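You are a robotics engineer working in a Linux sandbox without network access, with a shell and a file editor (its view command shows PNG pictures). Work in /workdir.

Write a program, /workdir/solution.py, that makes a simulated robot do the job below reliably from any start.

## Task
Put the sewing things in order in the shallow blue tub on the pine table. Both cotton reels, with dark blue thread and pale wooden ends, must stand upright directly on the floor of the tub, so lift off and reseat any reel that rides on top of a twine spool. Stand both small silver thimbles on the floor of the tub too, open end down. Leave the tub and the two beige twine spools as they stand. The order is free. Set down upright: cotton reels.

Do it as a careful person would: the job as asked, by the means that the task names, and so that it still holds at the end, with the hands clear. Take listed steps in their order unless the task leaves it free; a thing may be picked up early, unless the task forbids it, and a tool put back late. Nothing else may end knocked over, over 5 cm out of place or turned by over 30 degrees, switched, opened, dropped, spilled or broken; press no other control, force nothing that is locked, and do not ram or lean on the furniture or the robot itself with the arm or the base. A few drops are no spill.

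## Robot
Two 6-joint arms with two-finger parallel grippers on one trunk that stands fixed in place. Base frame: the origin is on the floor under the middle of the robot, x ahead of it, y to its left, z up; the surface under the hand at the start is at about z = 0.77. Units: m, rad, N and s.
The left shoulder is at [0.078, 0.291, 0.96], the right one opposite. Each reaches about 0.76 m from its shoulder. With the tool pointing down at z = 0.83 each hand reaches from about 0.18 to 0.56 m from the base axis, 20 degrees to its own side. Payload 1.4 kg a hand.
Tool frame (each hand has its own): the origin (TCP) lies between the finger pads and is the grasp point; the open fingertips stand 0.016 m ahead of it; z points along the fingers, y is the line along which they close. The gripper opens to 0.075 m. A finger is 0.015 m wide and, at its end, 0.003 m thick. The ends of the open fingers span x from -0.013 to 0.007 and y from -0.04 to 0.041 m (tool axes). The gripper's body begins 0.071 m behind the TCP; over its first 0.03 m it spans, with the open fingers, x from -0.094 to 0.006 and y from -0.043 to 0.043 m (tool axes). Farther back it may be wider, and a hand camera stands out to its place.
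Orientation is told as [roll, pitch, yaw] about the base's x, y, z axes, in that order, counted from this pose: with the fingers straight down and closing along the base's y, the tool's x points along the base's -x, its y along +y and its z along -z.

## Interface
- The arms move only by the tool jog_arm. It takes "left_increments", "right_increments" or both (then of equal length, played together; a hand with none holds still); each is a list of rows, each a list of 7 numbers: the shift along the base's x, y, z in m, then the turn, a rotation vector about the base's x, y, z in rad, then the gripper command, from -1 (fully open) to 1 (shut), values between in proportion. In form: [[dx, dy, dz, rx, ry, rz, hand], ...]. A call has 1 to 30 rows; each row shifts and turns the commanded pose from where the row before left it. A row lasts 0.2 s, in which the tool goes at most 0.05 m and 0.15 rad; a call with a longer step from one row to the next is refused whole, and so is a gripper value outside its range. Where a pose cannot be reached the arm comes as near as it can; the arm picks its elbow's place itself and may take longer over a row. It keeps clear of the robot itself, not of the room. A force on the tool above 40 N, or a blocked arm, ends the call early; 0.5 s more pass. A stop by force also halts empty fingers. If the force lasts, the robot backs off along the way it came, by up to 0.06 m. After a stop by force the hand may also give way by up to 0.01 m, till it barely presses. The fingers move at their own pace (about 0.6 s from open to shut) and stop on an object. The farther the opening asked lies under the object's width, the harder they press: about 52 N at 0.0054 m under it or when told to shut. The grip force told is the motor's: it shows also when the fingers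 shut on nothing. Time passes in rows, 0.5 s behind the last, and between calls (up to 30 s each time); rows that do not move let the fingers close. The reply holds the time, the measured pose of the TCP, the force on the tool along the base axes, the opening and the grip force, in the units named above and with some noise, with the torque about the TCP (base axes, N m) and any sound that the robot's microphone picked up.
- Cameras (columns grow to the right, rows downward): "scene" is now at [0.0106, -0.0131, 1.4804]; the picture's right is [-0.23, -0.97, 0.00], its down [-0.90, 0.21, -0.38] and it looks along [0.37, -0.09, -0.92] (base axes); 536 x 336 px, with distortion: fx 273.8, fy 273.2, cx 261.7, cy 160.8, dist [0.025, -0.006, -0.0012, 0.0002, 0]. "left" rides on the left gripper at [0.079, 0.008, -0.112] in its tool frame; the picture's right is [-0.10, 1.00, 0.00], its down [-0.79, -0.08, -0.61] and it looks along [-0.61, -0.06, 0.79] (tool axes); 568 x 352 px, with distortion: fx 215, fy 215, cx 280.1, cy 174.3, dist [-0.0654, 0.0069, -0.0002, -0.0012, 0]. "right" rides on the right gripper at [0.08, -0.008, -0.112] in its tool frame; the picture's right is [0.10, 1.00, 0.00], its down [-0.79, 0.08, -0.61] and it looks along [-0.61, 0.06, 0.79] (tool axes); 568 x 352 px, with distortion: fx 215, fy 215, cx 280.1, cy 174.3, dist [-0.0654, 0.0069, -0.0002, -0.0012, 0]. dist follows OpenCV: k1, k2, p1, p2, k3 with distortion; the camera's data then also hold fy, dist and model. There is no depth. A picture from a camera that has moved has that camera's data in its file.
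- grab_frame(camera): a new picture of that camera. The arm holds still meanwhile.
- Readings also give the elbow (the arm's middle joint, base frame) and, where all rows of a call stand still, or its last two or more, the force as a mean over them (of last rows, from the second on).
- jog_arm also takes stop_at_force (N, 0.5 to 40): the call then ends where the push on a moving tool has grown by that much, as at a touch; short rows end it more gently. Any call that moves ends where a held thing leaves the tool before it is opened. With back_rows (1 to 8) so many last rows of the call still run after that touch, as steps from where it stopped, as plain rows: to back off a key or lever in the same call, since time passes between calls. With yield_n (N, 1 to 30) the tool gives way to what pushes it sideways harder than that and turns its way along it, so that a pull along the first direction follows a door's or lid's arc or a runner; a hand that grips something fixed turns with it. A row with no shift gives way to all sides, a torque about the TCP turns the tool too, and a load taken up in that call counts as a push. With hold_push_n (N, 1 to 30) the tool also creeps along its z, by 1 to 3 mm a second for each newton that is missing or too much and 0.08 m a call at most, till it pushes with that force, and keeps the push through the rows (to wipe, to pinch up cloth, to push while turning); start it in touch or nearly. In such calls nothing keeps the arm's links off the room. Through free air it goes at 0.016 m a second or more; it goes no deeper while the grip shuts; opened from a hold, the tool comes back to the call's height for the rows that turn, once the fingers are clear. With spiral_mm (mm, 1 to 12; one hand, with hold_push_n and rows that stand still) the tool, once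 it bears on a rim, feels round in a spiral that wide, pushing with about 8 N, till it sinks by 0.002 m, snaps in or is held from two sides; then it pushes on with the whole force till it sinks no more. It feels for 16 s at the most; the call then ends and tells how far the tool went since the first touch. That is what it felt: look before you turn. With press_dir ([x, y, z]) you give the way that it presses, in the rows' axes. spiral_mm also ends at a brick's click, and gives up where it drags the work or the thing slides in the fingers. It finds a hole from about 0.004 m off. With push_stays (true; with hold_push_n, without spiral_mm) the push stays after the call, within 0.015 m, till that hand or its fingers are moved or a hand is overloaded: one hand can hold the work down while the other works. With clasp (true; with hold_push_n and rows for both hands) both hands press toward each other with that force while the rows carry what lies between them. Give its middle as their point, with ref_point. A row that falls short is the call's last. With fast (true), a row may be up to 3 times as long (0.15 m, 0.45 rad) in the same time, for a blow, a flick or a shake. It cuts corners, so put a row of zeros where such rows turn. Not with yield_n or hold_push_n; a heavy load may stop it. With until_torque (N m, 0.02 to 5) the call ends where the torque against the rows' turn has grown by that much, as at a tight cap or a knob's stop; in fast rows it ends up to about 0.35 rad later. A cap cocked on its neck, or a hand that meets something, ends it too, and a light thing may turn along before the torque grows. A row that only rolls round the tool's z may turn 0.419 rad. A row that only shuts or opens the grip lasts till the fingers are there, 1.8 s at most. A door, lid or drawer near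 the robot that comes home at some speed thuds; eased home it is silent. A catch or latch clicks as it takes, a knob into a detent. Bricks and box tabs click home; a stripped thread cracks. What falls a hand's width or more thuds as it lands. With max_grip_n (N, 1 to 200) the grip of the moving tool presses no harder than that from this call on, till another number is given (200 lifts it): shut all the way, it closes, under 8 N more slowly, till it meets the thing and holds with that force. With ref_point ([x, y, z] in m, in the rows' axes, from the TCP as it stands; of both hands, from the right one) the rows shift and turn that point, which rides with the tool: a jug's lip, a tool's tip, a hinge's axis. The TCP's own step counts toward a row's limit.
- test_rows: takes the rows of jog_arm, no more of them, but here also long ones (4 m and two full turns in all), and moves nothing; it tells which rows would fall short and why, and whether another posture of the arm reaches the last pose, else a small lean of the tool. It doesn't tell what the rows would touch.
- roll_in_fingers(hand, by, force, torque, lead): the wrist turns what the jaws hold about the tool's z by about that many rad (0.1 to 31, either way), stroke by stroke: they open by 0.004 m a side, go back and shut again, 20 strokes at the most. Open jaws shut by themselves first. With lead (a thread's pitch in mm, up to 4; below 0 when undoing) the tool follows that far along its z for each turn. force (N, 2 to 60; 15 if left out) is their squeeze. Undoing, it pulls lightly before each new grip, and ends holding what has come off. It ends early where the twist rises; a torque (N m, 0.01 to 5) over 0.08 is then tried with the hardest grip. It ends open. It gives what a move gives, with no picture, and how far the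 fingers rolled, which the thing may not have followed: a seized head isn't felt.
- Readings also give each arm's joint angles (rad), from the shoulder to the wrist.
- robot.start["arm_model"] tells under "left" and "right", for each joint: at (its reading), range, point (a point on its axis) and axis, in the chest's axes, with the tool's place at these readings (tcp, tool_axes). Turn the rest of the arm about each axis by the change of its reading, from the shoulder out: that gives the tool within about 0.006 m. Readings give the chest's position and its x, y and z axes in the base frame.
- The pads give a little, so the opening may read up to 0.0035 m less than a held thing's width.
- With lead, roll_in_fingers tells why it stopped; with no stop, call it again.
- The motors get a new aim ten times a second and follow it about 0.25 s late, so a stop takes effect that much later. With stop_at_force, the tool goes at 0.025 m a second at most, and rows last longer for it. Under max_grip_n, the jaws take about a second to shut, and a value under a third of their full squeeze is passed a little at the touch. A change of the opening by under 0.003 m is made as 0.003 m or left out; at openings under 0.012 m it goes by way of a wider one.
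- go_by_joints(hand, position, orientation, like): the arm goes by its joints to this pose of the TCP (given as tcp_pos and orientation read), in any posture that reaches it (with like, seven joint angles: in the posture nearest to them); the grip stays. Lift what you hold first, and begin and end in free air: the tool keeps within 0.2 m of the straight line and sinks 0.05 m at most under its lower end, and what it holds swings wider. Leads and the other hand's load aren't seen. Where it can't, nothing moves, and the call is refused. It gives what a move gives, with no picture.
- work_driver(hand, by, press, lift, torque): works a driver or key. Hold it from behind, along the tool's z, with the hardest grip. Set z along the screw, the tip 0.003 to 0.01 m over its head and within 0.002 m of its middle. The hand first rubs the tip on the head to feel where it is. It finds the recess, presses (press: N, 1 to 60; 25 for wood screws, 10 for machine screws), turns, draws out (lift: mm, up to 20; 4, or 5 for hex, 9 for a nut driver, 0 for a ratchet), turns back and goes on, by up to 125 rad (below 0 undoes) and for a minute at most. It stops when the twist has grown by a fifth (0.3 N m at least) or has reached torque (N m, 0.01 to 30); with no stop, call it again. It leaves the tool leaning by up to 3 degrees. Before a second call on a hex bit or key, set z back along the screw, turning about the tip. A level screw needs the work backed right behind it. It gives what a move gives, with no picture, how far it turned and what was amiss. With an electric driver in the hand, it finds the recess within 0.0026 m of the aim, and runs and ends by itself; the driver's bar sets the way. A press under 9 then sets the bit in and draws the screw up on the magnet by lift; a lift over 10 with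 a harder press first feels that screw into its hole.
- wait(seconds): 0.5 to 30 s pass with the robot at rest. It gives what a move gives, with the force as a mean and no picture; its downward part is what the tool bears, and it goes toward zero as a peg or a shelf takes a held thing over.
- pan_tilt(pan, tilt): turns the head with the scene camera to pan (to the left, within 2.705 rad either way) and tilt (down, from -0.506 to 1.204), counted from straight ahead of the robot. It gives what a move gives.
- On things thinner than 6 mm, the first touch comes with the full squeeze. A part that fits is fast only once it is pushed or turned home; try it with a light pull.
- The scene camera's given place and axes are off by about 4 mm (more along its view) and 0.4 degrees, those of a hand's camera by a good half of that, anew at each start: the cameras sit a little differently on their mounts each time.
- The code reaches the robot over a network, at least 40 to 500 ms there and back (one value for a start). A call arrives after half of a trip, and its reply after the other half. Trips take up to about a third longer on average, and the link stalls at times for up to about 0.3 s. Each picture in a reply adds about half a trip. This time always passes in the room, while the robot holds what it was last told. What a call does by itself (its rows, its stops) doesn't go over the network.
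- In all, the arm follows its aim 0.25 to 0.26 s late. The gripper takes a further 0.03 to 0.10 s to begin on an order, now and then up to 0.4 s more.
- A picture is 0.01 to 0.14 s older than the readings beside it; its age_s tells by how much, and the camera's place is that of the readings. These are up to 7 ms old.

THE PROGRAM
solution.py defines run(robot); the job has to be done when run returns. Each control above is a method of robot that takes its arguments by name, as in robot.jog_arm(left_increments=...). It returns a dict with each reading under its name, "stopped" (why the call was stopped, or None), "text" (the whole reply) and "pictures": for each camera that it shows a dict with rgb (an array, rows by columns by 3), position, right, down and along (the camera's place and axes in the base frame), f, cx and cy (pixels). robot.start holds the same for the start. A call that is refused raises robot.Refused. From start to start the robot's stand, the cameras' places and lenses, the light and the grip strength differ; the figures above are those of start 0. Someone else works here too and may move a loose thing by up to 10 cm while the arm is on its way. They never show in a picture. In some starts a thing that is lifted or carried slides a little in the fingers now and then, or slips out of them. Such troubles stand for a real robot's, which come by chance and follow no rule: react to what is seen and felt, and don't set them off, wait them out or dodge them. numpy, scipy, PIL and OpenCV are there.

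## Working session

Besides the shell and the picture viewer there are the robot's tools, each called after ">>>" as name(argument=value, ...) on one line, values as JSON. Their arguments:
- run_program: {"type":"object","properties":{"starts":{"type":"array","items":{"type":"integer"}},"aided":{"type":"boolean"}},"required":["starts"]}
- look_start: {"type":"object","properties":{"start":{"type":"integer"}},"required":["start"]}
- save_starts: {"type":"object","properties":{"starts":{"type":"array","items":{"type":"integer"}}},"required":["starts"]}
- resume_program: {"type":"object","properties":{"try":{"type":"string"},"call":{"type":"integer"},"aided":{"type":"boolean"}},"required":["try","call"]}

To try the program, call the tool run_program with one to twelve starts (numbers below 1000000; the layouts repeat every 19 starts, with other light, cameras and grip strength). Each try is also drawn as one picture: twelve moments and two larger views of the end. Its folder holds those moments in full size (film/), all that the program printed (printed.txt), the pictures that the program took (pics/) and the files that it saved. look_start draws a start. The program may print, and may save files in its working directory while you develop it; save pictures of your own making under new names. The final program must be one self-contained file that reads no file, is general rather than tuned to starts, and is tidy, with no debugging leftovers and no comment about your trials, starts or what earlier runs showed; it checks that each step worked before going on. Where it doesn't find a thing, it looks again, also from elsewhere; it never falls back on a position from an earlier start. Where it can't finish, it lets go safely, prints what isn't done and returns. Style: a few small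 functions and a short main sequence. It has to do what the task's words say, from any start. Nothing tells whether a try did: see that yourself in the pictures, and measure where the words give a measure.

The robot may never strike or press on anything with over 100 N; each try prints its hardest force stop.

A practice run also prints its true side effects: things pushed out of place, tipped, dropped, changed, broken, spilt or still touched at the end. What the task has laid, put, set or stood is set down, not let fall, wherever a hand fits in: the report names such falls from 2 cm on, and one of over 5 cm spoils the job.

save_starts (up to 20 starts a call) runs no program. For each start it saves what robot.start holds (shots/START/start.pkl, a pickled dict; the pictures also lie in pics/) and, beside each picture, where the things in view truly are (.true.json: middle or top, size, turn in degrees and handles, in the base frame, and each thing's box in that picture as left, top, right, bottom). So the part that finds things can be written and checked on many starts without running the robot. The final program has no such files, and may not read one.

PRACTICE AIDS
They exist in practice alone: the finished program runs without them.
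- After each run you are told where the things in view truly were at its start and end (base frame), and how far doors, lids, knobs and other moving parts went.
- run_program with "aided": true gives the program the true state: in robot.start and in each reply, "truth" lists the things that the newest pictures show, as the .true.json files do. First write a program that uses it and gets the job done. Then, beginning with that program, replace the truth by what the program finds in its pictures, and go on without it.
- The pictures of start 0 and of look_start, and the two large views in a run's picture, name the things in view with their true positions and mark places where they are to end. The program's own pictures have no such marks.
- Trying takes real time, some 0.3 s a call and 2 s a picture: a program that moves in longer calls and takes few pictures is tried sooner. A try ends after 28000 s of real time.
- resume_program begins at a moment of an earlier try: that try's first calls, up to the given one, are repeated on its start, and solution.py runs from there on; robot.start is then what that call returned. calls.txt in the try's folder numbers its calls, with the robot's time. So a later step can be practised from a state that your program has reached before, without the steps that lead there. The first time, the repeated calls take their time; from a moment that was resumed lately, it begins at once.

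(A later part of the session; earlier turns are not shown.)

```bash
cd /workdir && ls && cat aided.py && cat wrap.py && cat sheet.py
```

```text
aided.py
geo.py
gt.py
gt0.pkl
gt1.pkl
gt2.pkl
gt3.pkl
gts.pkl
kin.py
pics
runs
sheet.py
shots
solution.py
start0
t1.py
t2.py
t3.py
t4.py
t5.py
t6.py
t7.py
t8.py
t9.py
view
wrap.py
import cv2
import numpy as np
from scipy.optimize import least_squares
from scipy.spatial.transform import Rotation
np.set_printoptions(suppress=True,precision=4,linewidth=160)
TABLE, FLOOR, RIM, SPOOL_TOP = 0.770, 0.774, 0.800, 0.810
UP = np.array([0., 0., 1.])

def turn(v): return Rotation.from_rotvec(v).as_matrix()
def attitude(yaw, lean): return turn([0, 0, yaw]) @ turn([0, -lean, 0])

class View:
    def __init__(self, pic):
        self.rgb = pic["rgb"].astype(np.float32)
        self.K = np.array([[pic["f"], 0, pic["cx"]], [0, pic.get("fy", pic["f"]), pic["cy"]], [0, 0, 1.]])
        self.dist = np.array(pic.get("dist", np.zeros(5)), float)
        self.axes = Rotation.from_matrix(np.array([pic["right"], pic["down"], pic["along"]]).T).as_matrix()
        self.eye = np.array(pic["position"], float)
    def flat(self, px):
        return cv2.undistortPoints(np.asarray(px, float).reshape(-1, 1, 2), self.K, self.dist)[:, 0]

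def rounded(a, b, r, z):
    t = (np.arange(4)[:, None] + np.linspace(0, 1, 6)).ravel() * np.pi / 2
    c = np.repeat([[1, 1], [-1, 1], [-1, -1], [1, -1]], 6, 0) * [a - r, b - r]
    return np.c_[c + r * np.c_[np.cos(t), np.sin(t)], np.full(24, z)]
TUB = np.vstack([rounded(.065, .085, .0104, RIM - .0007), rounded(.0623, .0823, .0104, TABLE)])

def hull_gap(corners, pts):
    h = corners[cv2.convexHull(corners.astype(np.float32), returnPoints=False)[:, 0]]
    n = (np.roll(h, -1, 0) - h)[:, ::-1] * [1, -1]
    n /= np.linalg.norm(n, axis=1, keepdims=True) + 1e-12
    return (pts @ n.T - (h * n).sum(1)).max(1)

def tub_edge(view):
    r, g, b = cv2.split(cv2.GaussianBlur(view.rgb, (0, 0), .7))
    c = (b - r) / (b + r + 10)
    blue = cv2.morphologyEx(((c > .14) & ((g - r) / (g + r + 10) > .09) & (b > 50)).astype(np.uint8), cv2.MORPH_OPEN, np.ones((3, 3)))
    n, lab, st, _ = cv2.connectedComponentsWithStats(blue)
    if n < 2: return np.zeros((0, 2))
    m = np.isin(lab, 1 + np.flatnonzero(st[1:, 4] > .08 * st[1:, 4].max()))
    hull = cv2.convexHull(np.argwhere(m)[:, ::-1].astype(np.int32))[:, 0].astype(float)
    P, N = [], []
    for a, e in zip(hull, np.roll(hull, -1, 0) - hull):
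        L = np.linalg.norm(e)
        for s in np.arange(0, L, 2.): P.append(a + e * s / L); N.append([e[1] / L, -e[0] / L])
    P, N = np.array(P), np.array(N)
    s = np.arange(-6, 14.01, .5)
    X = (P[:, None] + N[:, None] * s[:, None]).astype(np.float32)
    d, cc, rr = (cv2.remap(i, X, None, cv2.INTER_LINEAR) for i in (b - r, c, r))
    fall = np.maximum(-np.gradient(d, axis=1), 0)
    k = 6 + fall[:, 6:-10].argmax(1); i = np.arange(len(k))
    w = fall ** 2 * (abs(s - s[k][:, None]) <= 2)
    wood = np.median(r[c < -.25])
    ok = (cc[i, k + 6] < -.2) & (rr[i, k + 10] > .5 * wood) & (cc[i, k - 6] > 0) & (cc[:, :8].max(1) > .14)
    return (P + N * ((w * s).sum(1) / (w.sum(1) + 1e-9))[:, None])[ok]

def robust_fit(residual, x0, sigma):
    x = x0
    for scale in (8, 3, 1, .5):
        w = 1 / np.sqrt(1 + (residual(x) / scale) ** 2) / max(scale, 1)
        x = least_squares(lambda y: np.r_[w * residual(y), (y - x0) / sigma], x, x_scale=sigma).x
    return x, residual(x)

class Arm:
    def __init__(self, robot, side):
        self.robot, self.side = robot, side
        self.sign = 1 if side == "left" else -1
        self.shoulder = np.array([.06, .3 * self.sign, 0])
        self.error, self.known = np.zeros(6), False
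        self.grip = -1.
        self.read(robot.start); self.aim = (self.raw_pos, self.raw_rot)
    def read(self, r):
        self.reply = r
        self.raw_pos = np.array(r[self.side + "_tcp_pos"])
        self.raw_rot = Rotation.from_euler("xyz", r[self.side + "_orientation"]).as_matrix()
        self.gap = r[self.side + "_finger_gap"]
    @property
    def pos(self): return self.raw_pos + self.error[:3]
    @property
    def rot(self): return turn(self.error[3:]) @ self.raw_rot
    def jog(self, shift=np.zeros(3), twist=np.zeros(3), step=.03, rest=1, **kw):
        n = int(min(28, max(1, np.ceil(np.linalg.norm(shift) / step), np.ceil(np.linalg.norm(twist) / .1))))
        rows = [[*map(float, np.r_[shift, twist] / n), self.grip]] * n + [[0.] * 6 + [self.grip]] * rest
        r = self.robot.jog_arm(**{self.side + "_increments": rows}, **kw); self.read(r)
        self.aim = (self.aim[0] + shift, turn(twist) @ self.aim[1])
        if r["stopped"] or "out of reach" in r["text"]:
            print("STOP", r["stopped"], [l for l in r["text"].split("\n") if "reach" in l])
            self.aim = (self.raw_pos, self.raw_rot)
        odd = [l for l in r["text"].split("\n") if not l.startswith(("left_", "right_", "time", "chest", "head")) and "joints allow" not in l]
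        print(r["time_s"], self.side, "pos", self.pos, "gap", self.gap, r[self.side + "_finger_force"], "F", r[self.side + "_wrist_force"], odd)
    def go(self, pos, rot, **kw):
        self.jog(pos - self.error[:3] - self.aim[0], Rotation.from_matrix(turn(-self.error[3:]) @ rot @ self.aim[1].T).as_rotvec(), **kw)
    def steer(self, pos, rot, **kw):
        self.jog(pos - self.pos, Rotation.from_matrix(rot @ self.rot.T).as_rotvec(), **kw)
    def set_gap(self, gap, **kw):
        self.grip = float(np.clip(1 - 2 * gap / .0755, -1, 1)); self.jog(rest=3, **kw)
    def look(self, tub):
        r = self.robot.grab_frame(camera=self.side); v = View(r["pictures"][self.side]); v.truth = r.get("truth", [])
        u = v.flat(tub_edge(v))
        def pose(x): return turn(x[3:]) @ v.axes, self.raw_pos + x[:3] + turn(x[3:]) @ (v.eye - self.raw_pos)
        def res(x):
            R, t = pose(x); C = (tub - t) @ R
            return hull_gap(C[:, :2] / np.maximum(C[:, 2:], .01), u) * v.K[0, 0]
        if len(u) > 15:
            self.error, e = robust_fit(res, self.error, np.repeat([.003, .01] if self.known else [.008, .08], 3)); self.known = True
            print("  look", len(u), np.median(abs(e)).round(2), (self.error[:3] * 1000).round(1), np.degrees(self.error[3:]).round(1))
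        v.axes, v.eye = pose(self.error)
        return v
    def bearing(self, p): return np.arctan2(*(p - self.shoulder)[1::-1])
    def span(self, p): return np.linalg.norm((p - self.shoulder)[:2])
    def park(self):
        self.go(np.r_[self.pos[:2], max(self.pos[2], .88)], self.rot)
        self.grip = -1.
        self.go(np.array([.28, .36 * self.sign, .98]), np.eye(3), step=.045)

def nearest(view, name, p):
    T = [t for t in view.truth if t["name"] == name and "centre" in t]
    return min(T, key=lambda t: np.linalg.norm(np.array(t["centre"]) - p)) if T else None

def run(robot):
    arms = {s: Arm(robot, s) for s in ("left", "right")}
    for a in arms.values(): a.park()
    robot.pan_tilt(pan=0., tilt=1.05)
    slots = {"cotton reel": [(.028, 0), (-.03, 0)], "thimble": [(.028, .05), (-.03, .05)]}
    for attempt in range(8):
        T = robot.grab_frame(camera="scene")["truth"]
        mid = np.array([*[t for t in T if "top" in t][0]["top"][:2], 0]); tub = TUB + mid
        things = [t for t in T if t["name"] in slots]
        print([(t["name"], t["centre"], t["tilt"]) for t in things])
        inside = lambda t: (abs(np.array(t["centre"]) - mid)[:2] < [.06, .08]).all() and t["foot_top_z"][0] < .78
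        todo = sorted([t for t in things if not inside(t) and t["tilt"] < 10], key=lambda t: -t["centre"][2])
        if not todo: break
        t = todo[0]; name = t["name"]; p = np.array(t["centre"]); reel = name != "thimble"
        slot = max([mid + [*s, FLOOR] for s in slots[name]], key=lambda s: min([np.linalg.norm((s - o["centre"])[:2]) for o in things if inside(o)] + [.04]))
        arm = arms["right" if p[1] + slot[1] < .08 + 0 * mid[1] and reel else "left"]
        lean = np.radians(np.clip((max(arm.span(p), arm.span(slot)) - .44) / .0045, 18, 35))
        if not arm.known:
            q = mid - .02 * np.array([np.cos(arm.bearing(mid)), np.sin(arm.bearing(mid)), 0])
            for z in (.90, .885): arm.go(q + z * UP, attitude(arm.bearing(mid), np.radians(25))); arm.look(tub)
        def tcp_for(foot, yaw): return foot + UP * (.024 if reel else .0215) - .003 * np.array([np.cos(yaw), np.sin(yaw), 0])
        arm.grip = 1 - 2 * (.05 if reel else .042) / .0755
        yaw = arm.bearing(p) * .6; R = attitude(yaw, lean)
        foot = np.r_[p[:2], t["foot_top_z"][0]]
        arm.go(np.r_[tcp_for(foot, yaw)[:2], max(.88, foot[2] + .085)], R)
        for k in range(2):
            t = nearest(arm.look(tub), name, p) or t; p = np.array(t["centre"]); foot = np.r_[p[:2], t["foot_top_z"][0]]
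            arm.go(tcp_for(foot, yaw) + UP * (.055, .035)[k], R)
        for dz in (.022, .009, 0):
            if dz > .01: arm.look(tub)
            arm.steer(tcp_for(foot, yaw) + UP * dz, R, step=.005)
        print("grasp err", (arm.pos - tcp_for(foot, yaw)) * 1000); arm.look(tub)
        arm.set_gap(0, max_grip_n=15); v = arm.look(tub); print("TRUE", nearest(v, name, p))
        hold = arm.pos - foot
        arm.go(np.r_[arm.pos[:2], max(.83, foot[2] + .025) + hold[2]], R, step=.012); v = arm.look(tub); print("TRUE", nearest(v, name, arm.pos))
        yaw2 = arm.bearing(slot) * .6; R2 = attitude(yaw2, lean); hold = turn([0, 0, yaw2 - yaw]) @ hold
        if arm.gap > .008:
            arm.go(np.r_[(slot + hold)[:2], arm.aim[0][2] + arm.error[2]], R2, step=.015); v = arm.look(tub); print("TRUE", nearest(v, name, arm.pos))
        if arm.gap > .008:
            arm.go(slot + hold + UP * .03, R2, step=.008)
            for dz in (.02, .008, 0):
                if dz > .01: arm.look(tub)
                arm.steer(slot + hold + UP * dz, R2, step=.004)
            v = arm.look(tub); print("TRUE", nearest(v, name, arm.pos), "slot", slot)
            arm.set_gap(.041 if reel else .030); v = arm.look(tub); print("TRUE", nearest(v, name, arm.pos))
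        else: print("LOST")
        arm.go(np.r_[arm.pos[:2], .88], R2, step=.012); arm.set_gap(.075); arm.look(tub)
        arm.park()


# ---------------- development wrapper ----------------
import pickle as _pickle
_run = run
class _Proxy:
    def __init__(self, robot):
        self._r = robot; self.start = robot.start; self.Refused = robot.Refused; self.log = [('start', {}, robot.start)]
    def __getattr__(self, name):
        def call(**kw):
            r = getattr(self._r, name)(**kw); self.log.append((name, kw, r)); return r
        return call
def run(robot):
    p = _Proxy(robot)
    try: _run(p)
    finally: _pickle.dump(p.log, open('log.pkl', 'wb'))
import cv2,numpy as np,sys
def sheet(ims,out,cols=3,size=None):
    size=size or (ims[0].shape[1],ims[0].shape[0])
    ims=[cv2.resize(i,size) for i in ims]
    while len(ims)%cols: ims.append(np.zeros_like(ims[0]))
    cv2.imwrite(out,np.vstack([np.hstack(ims[i:i+cols]) for i in range(0,len(ims),cols)]))
if __name__=='__main__':
    ims=[]
    for f in sys.argv[2:]:
        im=cv2.imread(f); cv2.putText(im,f.split('/')[-1],(4,14),0,0.45,(255,255,255),1); ims.append(im)
    sheet(ims,sys.argv[1],size=(568,352))
```

```bash
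cd /workdir && ls runs runs/007_start12 && cat runs/007_start12/printed.txt | head -150
```

```text
runs:
002_start0
003_start2
004_start2
005_start3
006_start0
007_start1
007_start10
007_start11
007_start12
007_start2
007_start3
007_start4
007_start5
007_start6
007_start7
007_start8
007_start9

runs/007_start12:
calls.txt
film
film.png
log.pkl
pics
printed.txt
solution.py
1.1 left pos [0.2828 0.1785 1.0006] gap 0.075 0.0 F [0.0, -0.2, -0.6] []
3.2 left pos [0.2808 0.3616 0.9836] gap 0.075 0.1 F [-0.4, -0.7, 0.7] []
4.5 right pos [ 0.3242 -0.0853  0.9732] gap 0.075 0.1 F [0.1, -0.3, -0.4] []
7.0 right pos [ 0.2813 -0.3604  0.9804] gap 0.075 0.0 F [2.2, -1.0, 1.1] []
[('cotton reel', [0.418, -0.012, 0.826], 0), ('cotton reel', [0.37, -0.12, 0.786], 0), ('thimble', [0.39, 0.2, 0.781], 0), ('thimble', [0.49, 0.2, 0.781], 0)]
13.0 right pos [0.433  0.0238 0.9034] gap 0.075 0.1 F [-1.1, -1.0, 1.2] []
  look 174 0.15 [-5.7  6.3 12.3] [ 6.4 -3.4  0.5]
15.1 right pos [0.4329 0.0268 0.8885] gap 0.075 0.1 F [-3.0, -2.3, 0.3] []
  look 199 0.14 [-8.5 11.   9.6] [ 5.4 -4.2 -0.4]
17.3 right pos [ 0.4155 -0.0099  0.8933] gap 0.05 0.2 F [3.6, 2.6, -0.2] []
  look 185 0.14 [-10.6  15.8   8.6] [ 4.6 -5.3 -1.1]
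19.0 right pos [ 0.4135 -0.0134  0.8869] gap 0.05 0.0 F [1.7, 2.0, 0.0] []
  look 164 0.11 [-10.2  14.9   8.2] [ 4.3 -5.6 -1.2]
21.0 right pos [ 0.4152 -0.012   0.8752] gap 0.05 0.1 F [-5.7, -3.4, -0.3] []
  look 157 0.11 [-10.2  14.    9.4] [ 4.3 -5.6 -1.2]
23.5 right pos [ 0.4145 -0.0148  0.8549] gap 0.05 0.1 F [-2.1, -0.9, 1.2] []
25.2 right pos [ 0.417  -0.012   0.8448] gap 0.05 0.0 F [0.5, 0.5, 1.7] []
26.9 right pos [ 0.4149 -0.0139  0.8333] gap 0.05 0.1 F [-0.6, 0.0, 1.6] []
grasp err [-0.3799 -0.6736 -0.7101]
  look 98 0.11 [-10.3  12.7   9.5] [ 4.3 -5.6 -1.2]
30.6 right pos [ 0.4141 -0.0152  0.8307] gap 0.028 10.4 F [-3.4, -2.6, -0.4] []
  look 97 0.08 [-10.   12.5   9.2] [ 4.4 -5.6 -1.4]
TRUE {'name': 'cotton reel', 'centre': [0.418, -0.013, 0.826], 'size': [0.029, 0.029, 0.032], 'yaw': 89.0, 'tilt': 0, 'foot_top_z': [0.81, 0.842]}
32.9 right pos [ 0.412  -0.0166  0.8482] gap 0.028 10.0 F [5.6, 4.2, -1.1] []
  look 133 0.15 [-9.3 12.   8.8] [ 4.3 -5.6 -1.4]
TRUE {'name': 'cotton reel', 'centre': [0.416, -0.015, 0.843], 'size': [0.029, 0.029, 0.032], 'yaw': 89.0, 'tilt': 1, 'foot_top_z': [0.827, 0.859]}
35.6 right pos [0.4716 0.0329 0.8483] gap 0.028 10.1 F [7.8, 5.6, 0.1] []
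  look 222 48.08 [-7.5 15.8 14.1] [ 4.6 -5.7 -1.6]
TRUE {'name': 'cotton reel', 'centre': [0.496, 0.052, 0.871], 'size': [0.029, 0.029, 0.032], 'yaw': 89.0, 'tilt': 4, 'foot_top_z': [0.854, 0.889]}
38.2 right pos [0.4779 0.0403 0.8353] gap 0.028 10.6 F [-11.1, -9.8, -0.5] []
  look 214 0.07 [-14.1   8.1   7.9] [ 4.4 -5.4 -1.4]
40.7 right pos [0.4698 0.0318 0.8023] gap 0.028 10.4 F [6.8, 5.5, 0.9] []
42.2 right pos [0.4734 0.0355 0.8032] gap 0.028 10.4 F [-8.8, -8.3, 0.5] []
43.9 right pos [0.4772 0.0388 0.8009] gap 0.028 10.4 F [-2.8, -2.0, 0.4] []
  look 202 0.07 [-16.3   5.5   7.4] [ 4.3 -5.4 -1.4]
TRUE {'name': 'cotton reel', 'centre': [0.478, 0.038, 0.796], 'size': [0.029, 0.029, 0.032], 'yaw': 89.0, 'tilt': 1, 'foot_top_z': [0.78, 0.812]} slot [0.478 0.04  0.774]
46.3 right pos [0.4752 0.0363 0.8002] gap 0.041 0.1 F [-2.2, -1.6, 0.4] []
  look 202 0.07 [-16.6   5.6   7.5] [ 4.3 -5.5 -1.3]
TRUE {'name': 'cotton reel', 'centre': [0.48, 0.038, 0.79], 'size': [0.029, 0.029, 0.032], 'yaw': 91.0, 'tilt': 0, 'foot_top_z': [0.774, 0.806]}
STOP None ["right hand out of reach, approached as far as the arm can: row 6 (row 6: the arm can't take that pose from this posture; short by 0.012 m and 0.0 rad)"]
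48.9 right pos [0.4678 0.0301 0.8345] gap 0.041 0.0 F [2.9, 2.6, -1.0] ["right hand out of reach, approached as far as the arm can: row 6 (row 6: the arm can't take that pose from this posture; short by 0.012 m and 0.0 rad)"]
50.8 right pos [0.4699 0.0316 0.8338] gap 0.075 0.1 F [3.4, 2.0, -2.2] []
  look 212 0.1 [-25.   -1.4   5.9] [ 4.4 -5.6 -1.4]
STOP None ["right hand out of reach, approached as far as the arm can: row 1 (row 1: the arm can't take that pose from this posture; short by 0.019 m and 0.0 rad)"]
52.4 right pos [0.4679 0.0291 0.8584] gap 0.075 0.1 F [-3.7, -2.1, 2.3] ["right hand out of reach, approached as far as the arm can: row 1 (row 1: the arm can't take that pose from this posture; short by 0.019 m and 0.0 rad)"]
STOP stopped in row 11 (right hand): the arm was blocked; the commanded pose is now the measured one []
56.0 right pos [ 0.2767 -0.3596  0.9629] gap 0.075 0.1 F [-4.3, 0.3, -2.7] ['stops so far: 1', 'stopped in row 11 (right hand): the arm was blocked; the commanded pose is now the measured one']
[('cotton reel', [0.47, 0.027, 0.79], 0), ('cotton reel', [0.37, -0.12, 0.786], 0), ('thimble', [0.39, 0.2, 0.781], 0), ('thimble', [0.49, 0.2, 0.781], 0)]
59.4 right pos [ 0.366  -0.1231  0.8897] gap 0.0514 0.0 F [-2.9, -3.4, 0.1] ['stops so far: 1']
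  look 142 0.18 [-11.4   4.6   8. ] [ 4.8 -5.7 -3.4]
61.5 right pos [ 0.3711 -0.1216  0.8597] gap 0.0514 0.0 F [-2.5, -0.9, 1.6] ['stops so far: 1']
  look 108 0.1 [-12.    5.    7.4] [ 5.  -5.8 -3.7]
63.3 right pos [ 0.3697 -0.1206  0.8385] gap 0.0514 0.0 F [0.5, -1.3, 0.9] ['stops so far: 1']
  look 106 0.09 [-12.3   4.6   7.1] [ 4.9 -5.9 -3.7]
66.0 right pos [ 0.3681 -0.1209  0.8171] gap 0.0514 0.0 F [0.2, 0.5, 2.2] ['stops so far: 1']
67.7 right pos [ 0.3668 -0.1217  0.8026] gap 0.0514 0.1 F [-0.6, 0.1, 1.2] ['stops so far: 1']
69.2 right pos [ 0.3668 -0.1211  0.7943] gap 0.0514 0.1 F [-0.7, -0.7, 1.3] ['stops so far: 1']
grasp err [-0.3231 -0.2063  0.3043]
  look 104 0.12 [-12.9   3.1   6.6] [ 4.8 -6.  -3.5]
73.2 right pos [ 0.366  -0.1233  0.7909] gap 0.0263 16.2 F [-1.5, -1.1, 0.4] ['stops so far: 1']
  look 105 0.17 [-12.6   3.4   6.4] [ 4.9 -5.9 -3.3]
TRUE {'name': 'cotton reel', 'centre': [0.368, -0.118, 0.787], 'size': [0.029, 0.029, 0.032], 'yaw': 91.0, 'tilt': 3, 'foot_top_z': [0.77, 0.803]}
76.1 right pos [ 0.3658 -0.1249  0.8511] gap 0.0263 16.6 F [-0.6, 0.6, -1.5] ['stops so far: 1']
  look 143 0.14 [-12.3   6.8   6.2] [ 4.9 -5.8 -3.3]
TRUE {'name': 'cotton reel', 'centre': [0.367, -0.119, 0.846], 'size': [0.029, 0.029, 0.032], 'yaw': 91.0, 'tilt': 3, 'foot_top_z': [0.83, 0.863]}
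79.8 right pos [0.4062 0.0183 0.8582] gap 0.0263 16.1 F [-4.3, -3.5, -0.1] ['stops so far: 1']
  look 175 0.1 [-9.9 13.9  6.3] [ 5.  -5.6 -4.4]
TRUE {'name': 'cotton reel', 'centre': [0.404, 0.022, 0.852], 'size': [0.029, 0.029, 0.032], 'yaw': 99.0, 'tilt': 1, 'foot_top_z': [0.835, 0.868]}
82.2 right pos [0.406  0.0205 0.835 ] gap 0.0263 16.7 F [0.4, 1.4, 0.8] ['stops so far: 1']
  look 169 0.09 [-10.3  15.7   6.5] [ 4.8 -5.5 -4.3]
85.1 right pos [0.4038 0.0221 0.8163] gap 0.0263 16.4 F [0.4, 0.7, 0.8] ['stops so far: 1']
86.9 right pos [0.4046 0.0218 0.8041] gap 0.0263 16.1 F [0.1, 0.9, 1.8] ['stops so far: 1']
88.6 right pos [0.4043 0.0207 0.7965] gap 0.0263 16.8 F [-0.2, 0.7, 1.9] ['stops so far: 1']
  look 168 0.08 [-9.8 15.8  7. ] [ 4.4 -5.2 -4.3]
TRUE {'name': 'cotton reel', 'centre': [0.4, 0.016, 0.79], 'size': [0.029, 0.029, 0.032], 'yaw': 100.0, 'tilt': 2, 'foot_top_z': [0.774, 0.807]} slot [0.407 0.024 0.774]
91.1 right pos [0.4051 0.0207 0.7956] gap 0.0403 0.4 F [-0.5, -0.2, 2.6] ['stops so far: 1']
  look 156 0.08 [-10.4  18.5   7.3] [ 4.3 -5.3 -4.9]
TRUE {'name': 'cotton reel', 'centre': [0.4, 0.014, 0.79], 'size': [0.029, 0.029, 0.032], 'yaw': 100.0, 'tilt': 0, 'foot_top_z': [0.774, 0.806]}
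94.5 right pos [0.4039 0.021  0.8756] gap 0.0403 0.2 F [1.8, 0.4, -2.4] ['stops so far: 1']
96.5 right pos [0.404  0.0215 0.878 ] gap 0.0743 0.0 F [2.4, 3.0, -0.5] ['stops so far: 1']
  look 200 0.1 [-10.9  19.4   6.6] [ 4.3 -5.2 -4.9]
98.2 right pos [0.403  0.0213 0.8799] gap 0.0743 0.0 F [-1.6, 0.0, -1.6] ['stops so far: 1']
101.3 right pos [ 0.2802 -0.3594  0.9803] gap 0.0743 0.0 F [-2.2, 0.7, -2.1] ['stops so far: 1']
[('cotton reel', [0.47, 0.026, 0.79], 0), ('cotton reel', [0.4, 0.014, 0.79], 0), ('thimble', [0.39, 0.2, 0.781], 0), ('thimble', [0.49, 0.2, 0.781], 0)]
105.6 left pos [0.4172 0.0358 0.9027] gap 0.075 0.1 F [-3.0, 3.0, 0.1] ['stops so far: 1']
  look 133 0.09 [ 2.5  8.4 -3.8] [ 4.4 -0.3 -3.9]
107.6 left pos [0.4201 0.0353 0.8848] gap 0.075 0.0 F [-1.7, 1.4, 0.5] ['stops so far: 1']
  look 134 0.08 [ 1.8  9.3 -4.8] [ 4.4 -0.3 -4. ]
110.4 left pos [0.3906 0.2013 0.8809] gap 0.042 0.1 F [3.7, -0.3, -0.2] ['stops so far: 1']
  look 69 0.12 [ 6.8  5.3 -3.9] [ 3.8 -0.2 -4.2]
112.4 left pos [0.3887 0.2008 0.8522] gap 0.042 0.1 F [-1.0, 0.3, 2.1] ['stops so far: 1']
  look 72 0.17 [ 9.3  6.1 -3.3] [ 3.7 -0.3 -4.6]
114.4 left pos [0.3883 0.202  0.8312] gap 0.042 0.1 F [0.3, 0.3, 1.2] ['stops so far: 1']
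  look 79 0.25 [ 9.8  7.2 -2. ] [ 3.4  0.6 -4.4]
116.8 left pos [0.3872 0.2011 0.8144] gap 0.042 0.0 F [0.4, 0.1, 2.2] ['stops so far: 1']
118.5 left pos [0.3874 0.1988 0.8007] gap 0.042 0.1 F [0.2, 0.5, 2.3] ['stops so far: 1']
119.9 left pos [0.3882 0.1999 0.7917] gap 0.042 0.1 F [-2.9, 0.1, 2.4] ['stops so far: 1']
grasp err [ 1.1374 -0.6626  0.2391]
  look 37 0.26 [ 8.5  7.4 -1.4] [ 3.2  1.1 -4.2]
124.0 left pos [0.3861 0.201  0.7898] gap 0.0158 14.1 F [0.6, -0.6, 0.8] ['stops so far: 1']
  look 42 0.06 [ 7.8  8.5 -0.9] [ 3.5  1.  -4.1]
TRUE {'name': 'thimble', 'centre': [0.39, 0.197, 0.781], 'size': [0.019, 0.019, 0.022], 'yaw': 90.0, 'tilt': 0, 'foot_top_z': [0.77, 0.792]}
126.8 left pos [0.383  0.2037 0.846 ] gap 0.0158 14.2 F [0.5, 0.3, -2.6] ['stops so far: 1']
  look 83 0.17 [ 9.3 10.  -1.2] [ 3.5  0.9 -4.6]
TRUE {'name': 'thimble', 'centre': [0.388, 0.199, 0.836], 'size': [0.019, 0.019, 0.022], 'yaw': 90.0, 'tilt': 0, 'foot_top_z': [0.825, 0.847]}
130.5 left pos [0.4614 0.0758 0.855 ] gap 0.0158 13.6 F [-5.0, 3.1, -0.4] ['stops so far: 1']
  look 207 0.09 [ 4.   6.4 -2.7] [ 4.   0.6 -4.4]
TRUE {'name': 'thimble', 'centre': [0.466, 0.069, 0.845], 'size': [0.019, 0.019, 0.022], 'yaw': 83.0, 'tilt': 2, 'foot_top_z': [0.834, 0.856]}
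133.1 left pos [0.4624 0.0733 0.8321] gap 0.0158 13.6 F [-0.5, -0.8, 1.0] ['stops so far: 1']
  look 208 0.08 [ 2.2  4.6 -2.2] [ 4.2  0.4 -4.4]
135.8 left pos [0.4605 0.0736 0.8136] gap 0.0158 13.7 F [-1.3, 0.8, 1.1] ['stops so far: 1']
137.5 left pos [0.4614 0.0736 0.8023] gap 0.0158 13.9 F [-0.5, -0.3, 1.0] ['stops so far: 1']
139.3 left pos [0.4616 0.0738 0.7941] gap 0.0158 13.9 F [-6.1, 2.7, 3.1] ['stops so far: 1']
  look 193 0.1 [ 2.3  4.9 -2.1] [ 4.3  0.3 -4.2]
TRUE {'name': 'thimble', 'centre': [0.472, 0.071, 0.785], 'size': [0.019, 0.019, 0.022], 'yaw': 82.0, 'tilt': 0, 'foot_top_z': [0.774, 0.796]} slot [0.465 0.071 0.774]
141.7 left pos [0.4616 0.0739 0.7943] gap 0.0298 0.1 F [-1.6, 0.4, 1.6] ['stops so far: 1']
  look 175 0.15 [ 2.5  4.9 -2. ] [ 4.4  0.3 -4.3]
TRUE {'name': 'thimble', 'centre': [0.473, 0.071, 0.785], 'size': [0.019, 0.019, 0.022], 'yaw': 82.0, 'tilt': 0, 'foot_top_z': [0.774, 0.796]}
145.0 left pos [0.4598 0.0753 0.8723] gap 0.0298 0.1 F [-0.5, 1.5, -2.4] ['stops so far: 1']
147.1 left pos [0.4598 0.0751 0.8733] gap 0.0743 0.0 F [2.8, -1.7, -2.1] ['stops so far: 1']
  look 159 0.08 [ 2.9  5.3 -3.3] [ 4.1  0.3 -4.3]
148.9 left pos [0.4582 0.0771 0.8731] gap 0.0743 0.0 F [-0.8, 0.9, -1.4] ['stops so far: 1']
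151.6 left pos [0.2791 0.3618 0.9754] gap 0.0743 0.0 F [-0.5, 0.8, -2.0] ['stops so far: 1']
[('cotton reel', [0.47, 0.026, 0.79], 0), ('cotton reel', [0.4, 0.014, 0.79], 0), ('thimble', [0.473, 0.071, 0.785], 0), ('thimble', [0.49, 0.2, 0.781], 0)]
155.4 left pos [0.485  0.2007 0.8839] gap 0.0428 0.2 F [-0.8, 0.6, 0.6] ['stops so far: 1']
  look 99 0.11 [5.4 1.3 1.3] [ 3.6  0.4 -4.1]
157.5 left pos [0.4895 0.1985 0.8539] gap 0.0428 0.1 F [-1.5, -0.3, 0.7] ['stops so far: 1']
  look 94 0.07 [ 5.1 -0.3  1.6] [ 3.7  0.5 -4.2]
159.3 left pos [0.4887 0.1997 0.833 ] gap 0.0428 0.1 F [-0.1, -0.6, 1.1] ['stops so far: 1']
  look 92 0.05 [ 5.5 -0.3  1.5] [ 3.7  0.6 -4.1]
161.8 left pos [0.4862 0.2004 0.8138] gap 0.0428 0.2 F [0.1, -0.3, 1.7] ['stops so far: 1']
163.5 left pos [0.4885 0.2007 0.801 ] gap 0.0428 0.1 F [1.6, -0.7, 1.3] ['stops so far: 1']
164.9 left pos [0.4872 0.2014 0.7911] gap 0.0428 0.2 F [-4.1, 0.2, 2.1] ['stops so far: 1']
grasp err [ 0.127   1.0087 -0.4098]
  look 74 0.07 [6.3 1.6 0.8] [ 3.6  0.6 -4. ]
168.9 left pos [0.4878 0.2031 0.7903] gap 0.0167 14.0 F [0.2, 0.0, 1.6] ['stops so far: 1']
  look 74 0.06 [6.3 1.9 0.7] [ 3.6  0.6 -4.1]
TRUE {'name': 'thimble', 'centre': [0.49, 0.202, 0.781], 'size': [0.019, 0.019, 0.022], 'yaw': 91.0, 'tilt': 0, 'foot_top_z': [0.77, 0.792]}
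171.7 left pos [0.4844 0.205  0.8442] gap 0.0167 13.8 F [-0.5, 0.2, -1.8] ['stops so far: 1']
  look 91 0.08 [6.5 1.8 0.6] [ 3.6  0.7 -4. ]
TRUE {'name': 'thimble', 'centre': [0.487, 0.205, 0.834], 'size': [0.019, 0.019, 0.022], 'yaw': 91.0, 'tilt': 1, 'foot_top_z': [0.823, 0.845]}
175.4 left pos [0.406  0.0762 0.8479] gap 0.0167 14.1 F [3.7, -1.6, -1.1] ['stops so far: 1']
  look 94 0.17 [ 5.  10.6 -2.9] [ 4.1  0.3 -4.2]
TRUE {'name': 'thimble', 'centre': [0.41, 0.079, 0.837], 'size': [0.019, 0.019, 0.022], 'yaw': 79.0, 'tilt': 2, 'foot_top_z': [0.825, 0.849]}
177.8 left pos [0.4082 0.0756 0.8309] gap 0.0167 14.2 F [0.7, -0.3, 1.2] ['stops so far: 1']
  look 93 0.12 [ 4.8 11.2 -2.8] [ 4.1  0.1 -4.1]
180.4 left pos [0.4042 0.0746 0.8126] gap 0.0167 13.9 F [-0.7, 0.4, 1.7] ['stops so far: 1']
182.1 left pos [0.4073 0.0739 0.8043] gap 0.0167 14.0 F [-0.1, 0.0, 2.3] ['stops so far: 1']
183.7 left pos [0.4051 0.0744 0.794 ] gap 0.0167 14.1 F [0.0, -0.6, 2.8] ['stops so far: 1']
  look 45 0.09 [ 3.4 13.6 -2.1] [ 3.9  0.2 -4.2]
```

View /workdir/runs/007_start12/film.png

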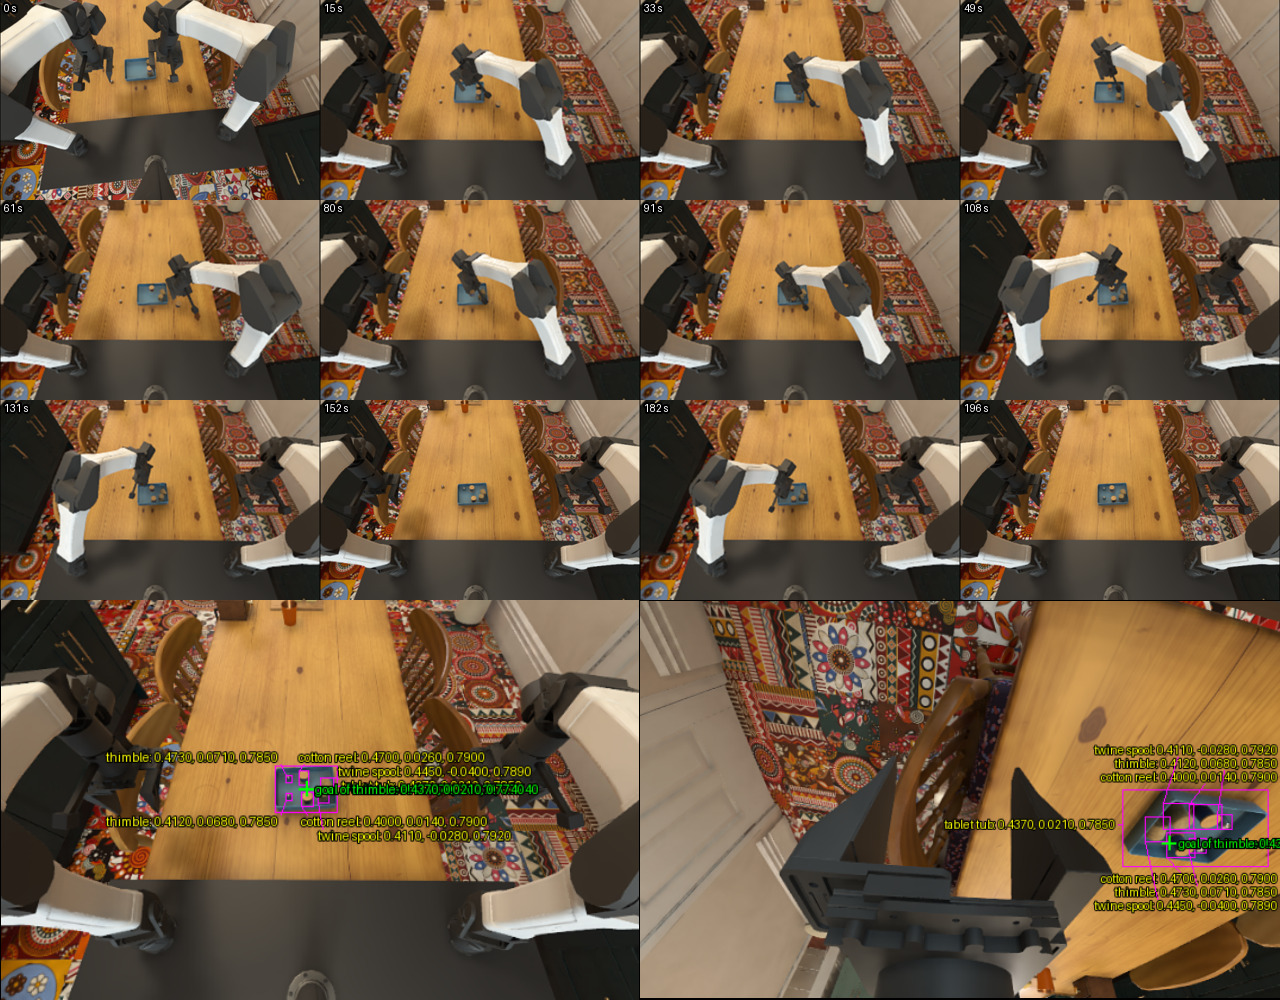

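```bash
cd /workdir && ls runs/007_start12/pics | head -60; sed -n 1,70p runs/007_start12/calls.txt | cut -c1-200; cat kin.py
```

```text
000_left.json
000_left.png
000_right.json
000_right.png
000_scene.json
000_scene.png
007_scene.json
007_scene.png
009_right.json
009_right.png
012_right.json
012_right.png
014_right.json
014_right.png
016_right.json
016_right.png
019_right.json
019_right.png
024_right.json
024_right.png
026_right.json
026_right.png
029_right.json
029_right.png
031_right.json
031_right.png
034_right.json
034_right.png
039_right.json
039_right.png
041_right.json
041_right.png
045_right.json
045_right.png
049_scene.json
049_scene.png
051_right.json
051_right.png
054_right.json
054_right.png
056_right.json
056_right.png
061_right.json
061_right.png
064_right.json
064_right.png
066_right.json
066_right.png
069_right.json
069_right.png
071_right.json
071_right.png
076_right.json
076_right.png
079_right.json
079_right.png
083_right.json
083_right.png
086_scene.json
086_scene.png
1 1.1 s jog_arm
2 3.2 s jog_arm
3 4.5 s jog_arm
4 7.0 s jog_arm
5 8.5 s pan_tilt
6 8.8 s grab_frame
7 13.0 s jog_arm
8 13.3 s grab_frame
9 15.1 s jog_arm
10 15.4 s grab_frame
11 17.3 s jog_arm
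12 17.6 s grab_frame
13 19.0 s jog_arm
14 19.5 s grab_frame
15 21.0 s jog_arm
16 21.3 s grab_frame
17 23.5 s jog_arm
18 25.2 s jog_arm
19 26.9 s jog_arm
20 27.2 s grab_frame
21 30.6 s jog_arm
22 31.0 s grab_frame
23 32.9 s jog_arm
24 33.2 s grab_frame
25 35.6 s jog_arm
26 36.0 s grab_frame
27 38.2 s jog_arm
28 38.6 s grab_frame
29 40.7 s jog_arm
30 42.2 s jog_arm
31 43.9 s jog_arm
32 44.2 s grab_frame
33 46.3 s jog_arm
34 46.6 s grab_frame
35 48.9 s jog_arm
36 50.8 s jog_arm
37 51.1 s grab_frame
38 52.4 s jog_arm
39 56.0 s jog_arm
40 56.4 s grab_frame
41 59.4 s jog_arm
42 59.8 s grab_frame
43 61.5 s jog_arm
44 61.9 s grab_frame
45 63.3 s jog_arm
46 63.7 s grab_frame
47 66.0 s jog_arm
48 67.7 s jog_arm
49 69.2 s jog_arm
50 69.6 s grab_frame
51 73.2 s jog_arm
52 73.6 s grab_frame
53 76.1 s jog_arm
54 76.5 s grab_frame
55 79.8 s jog_arm
56 80.1 s grab_frame
57 82.2 s jog_arm
58 82.6 s grab_frame
59 85.1 s jog_arm
60 86.9 s jog_arm
61 88.6 s jog_arm
62 89.0 s grab_frame
63 91.1 s jog_arm
64 91.5 s grab_frame
65 94.5 s jog_arm
66 96.5 s jog_arm
67 96.8 s grab_frame
68 98.2 s jog_arm
69 101.3 s jog_arm
70 101.7 s grab_frame
import numpy as np, pickle
from scipy.spatial.transform import Rotation as Rot
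from scipy.optimize import least_squares
M=pickle.load(open('/workdir/shots/0/start.pkl','rb'))['arm_model']
def fk(h,q,M=M):
    m=M[h]; p=np.array(m['tcp']); R=np.array(m['tool_axes']).T
    for i in range(6,-1,-1):
        a=np.array(m['axis'][i]);
        if not a.any(): continue
        D=Rot.from_rotvec(a/np.linalg.norm(a)*(q[i]-m['at'][i])).as_matrix(); c=np.array(m['point'][i])
        p=c+D@(p-c); R=D@R
    return p+[0,0,0.96],R
DOWN=np.diag([-1.,1,-1])
def ori(yaw,lean): return Rot.from_euler('yz',[-lean,yaw]).as_matrix()@DOWN
def ik(h,p,R):
    m=M[h]; idx=[0,1,3,4,5,6]; lo,hi=np.array(m['range'])[idx].T
    def res(x):
        q=np.zeros(7); q[idx]=x; P,A=fk(h,q); return np.r_[P-p,0.2*Rot.from_matrix(A@R.T).as_rotvec()]
    r=least_squares(res,np.clip(np.array(m['at'])[idx],lo+.01,hi-.01),bounds=(lo,hi))
    return r.x,np.linalg.norm(r.fun)
if __name__=='__main__':
    np.set_printoptions(suppress=True,precision=2)
    for lean in (-30,-20,-10,0,10,15,20,25,30,40,50):
        o=[]
        for z in (0.79,0.83,0.87,0.92):
            ok=[d for d in np.arange(0.2,0.75,0.01) if (lambda r:r[1]<1e-3 and r[0][3]<1.49)(ik('right',np.array([0.06+d,-0.3,z]),ori(0,np.radians(lean))))]
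            o.append((round(float(min(ok)),2),round(float(max(ok)),2)) if ok else None)
        print(lean,o)
```

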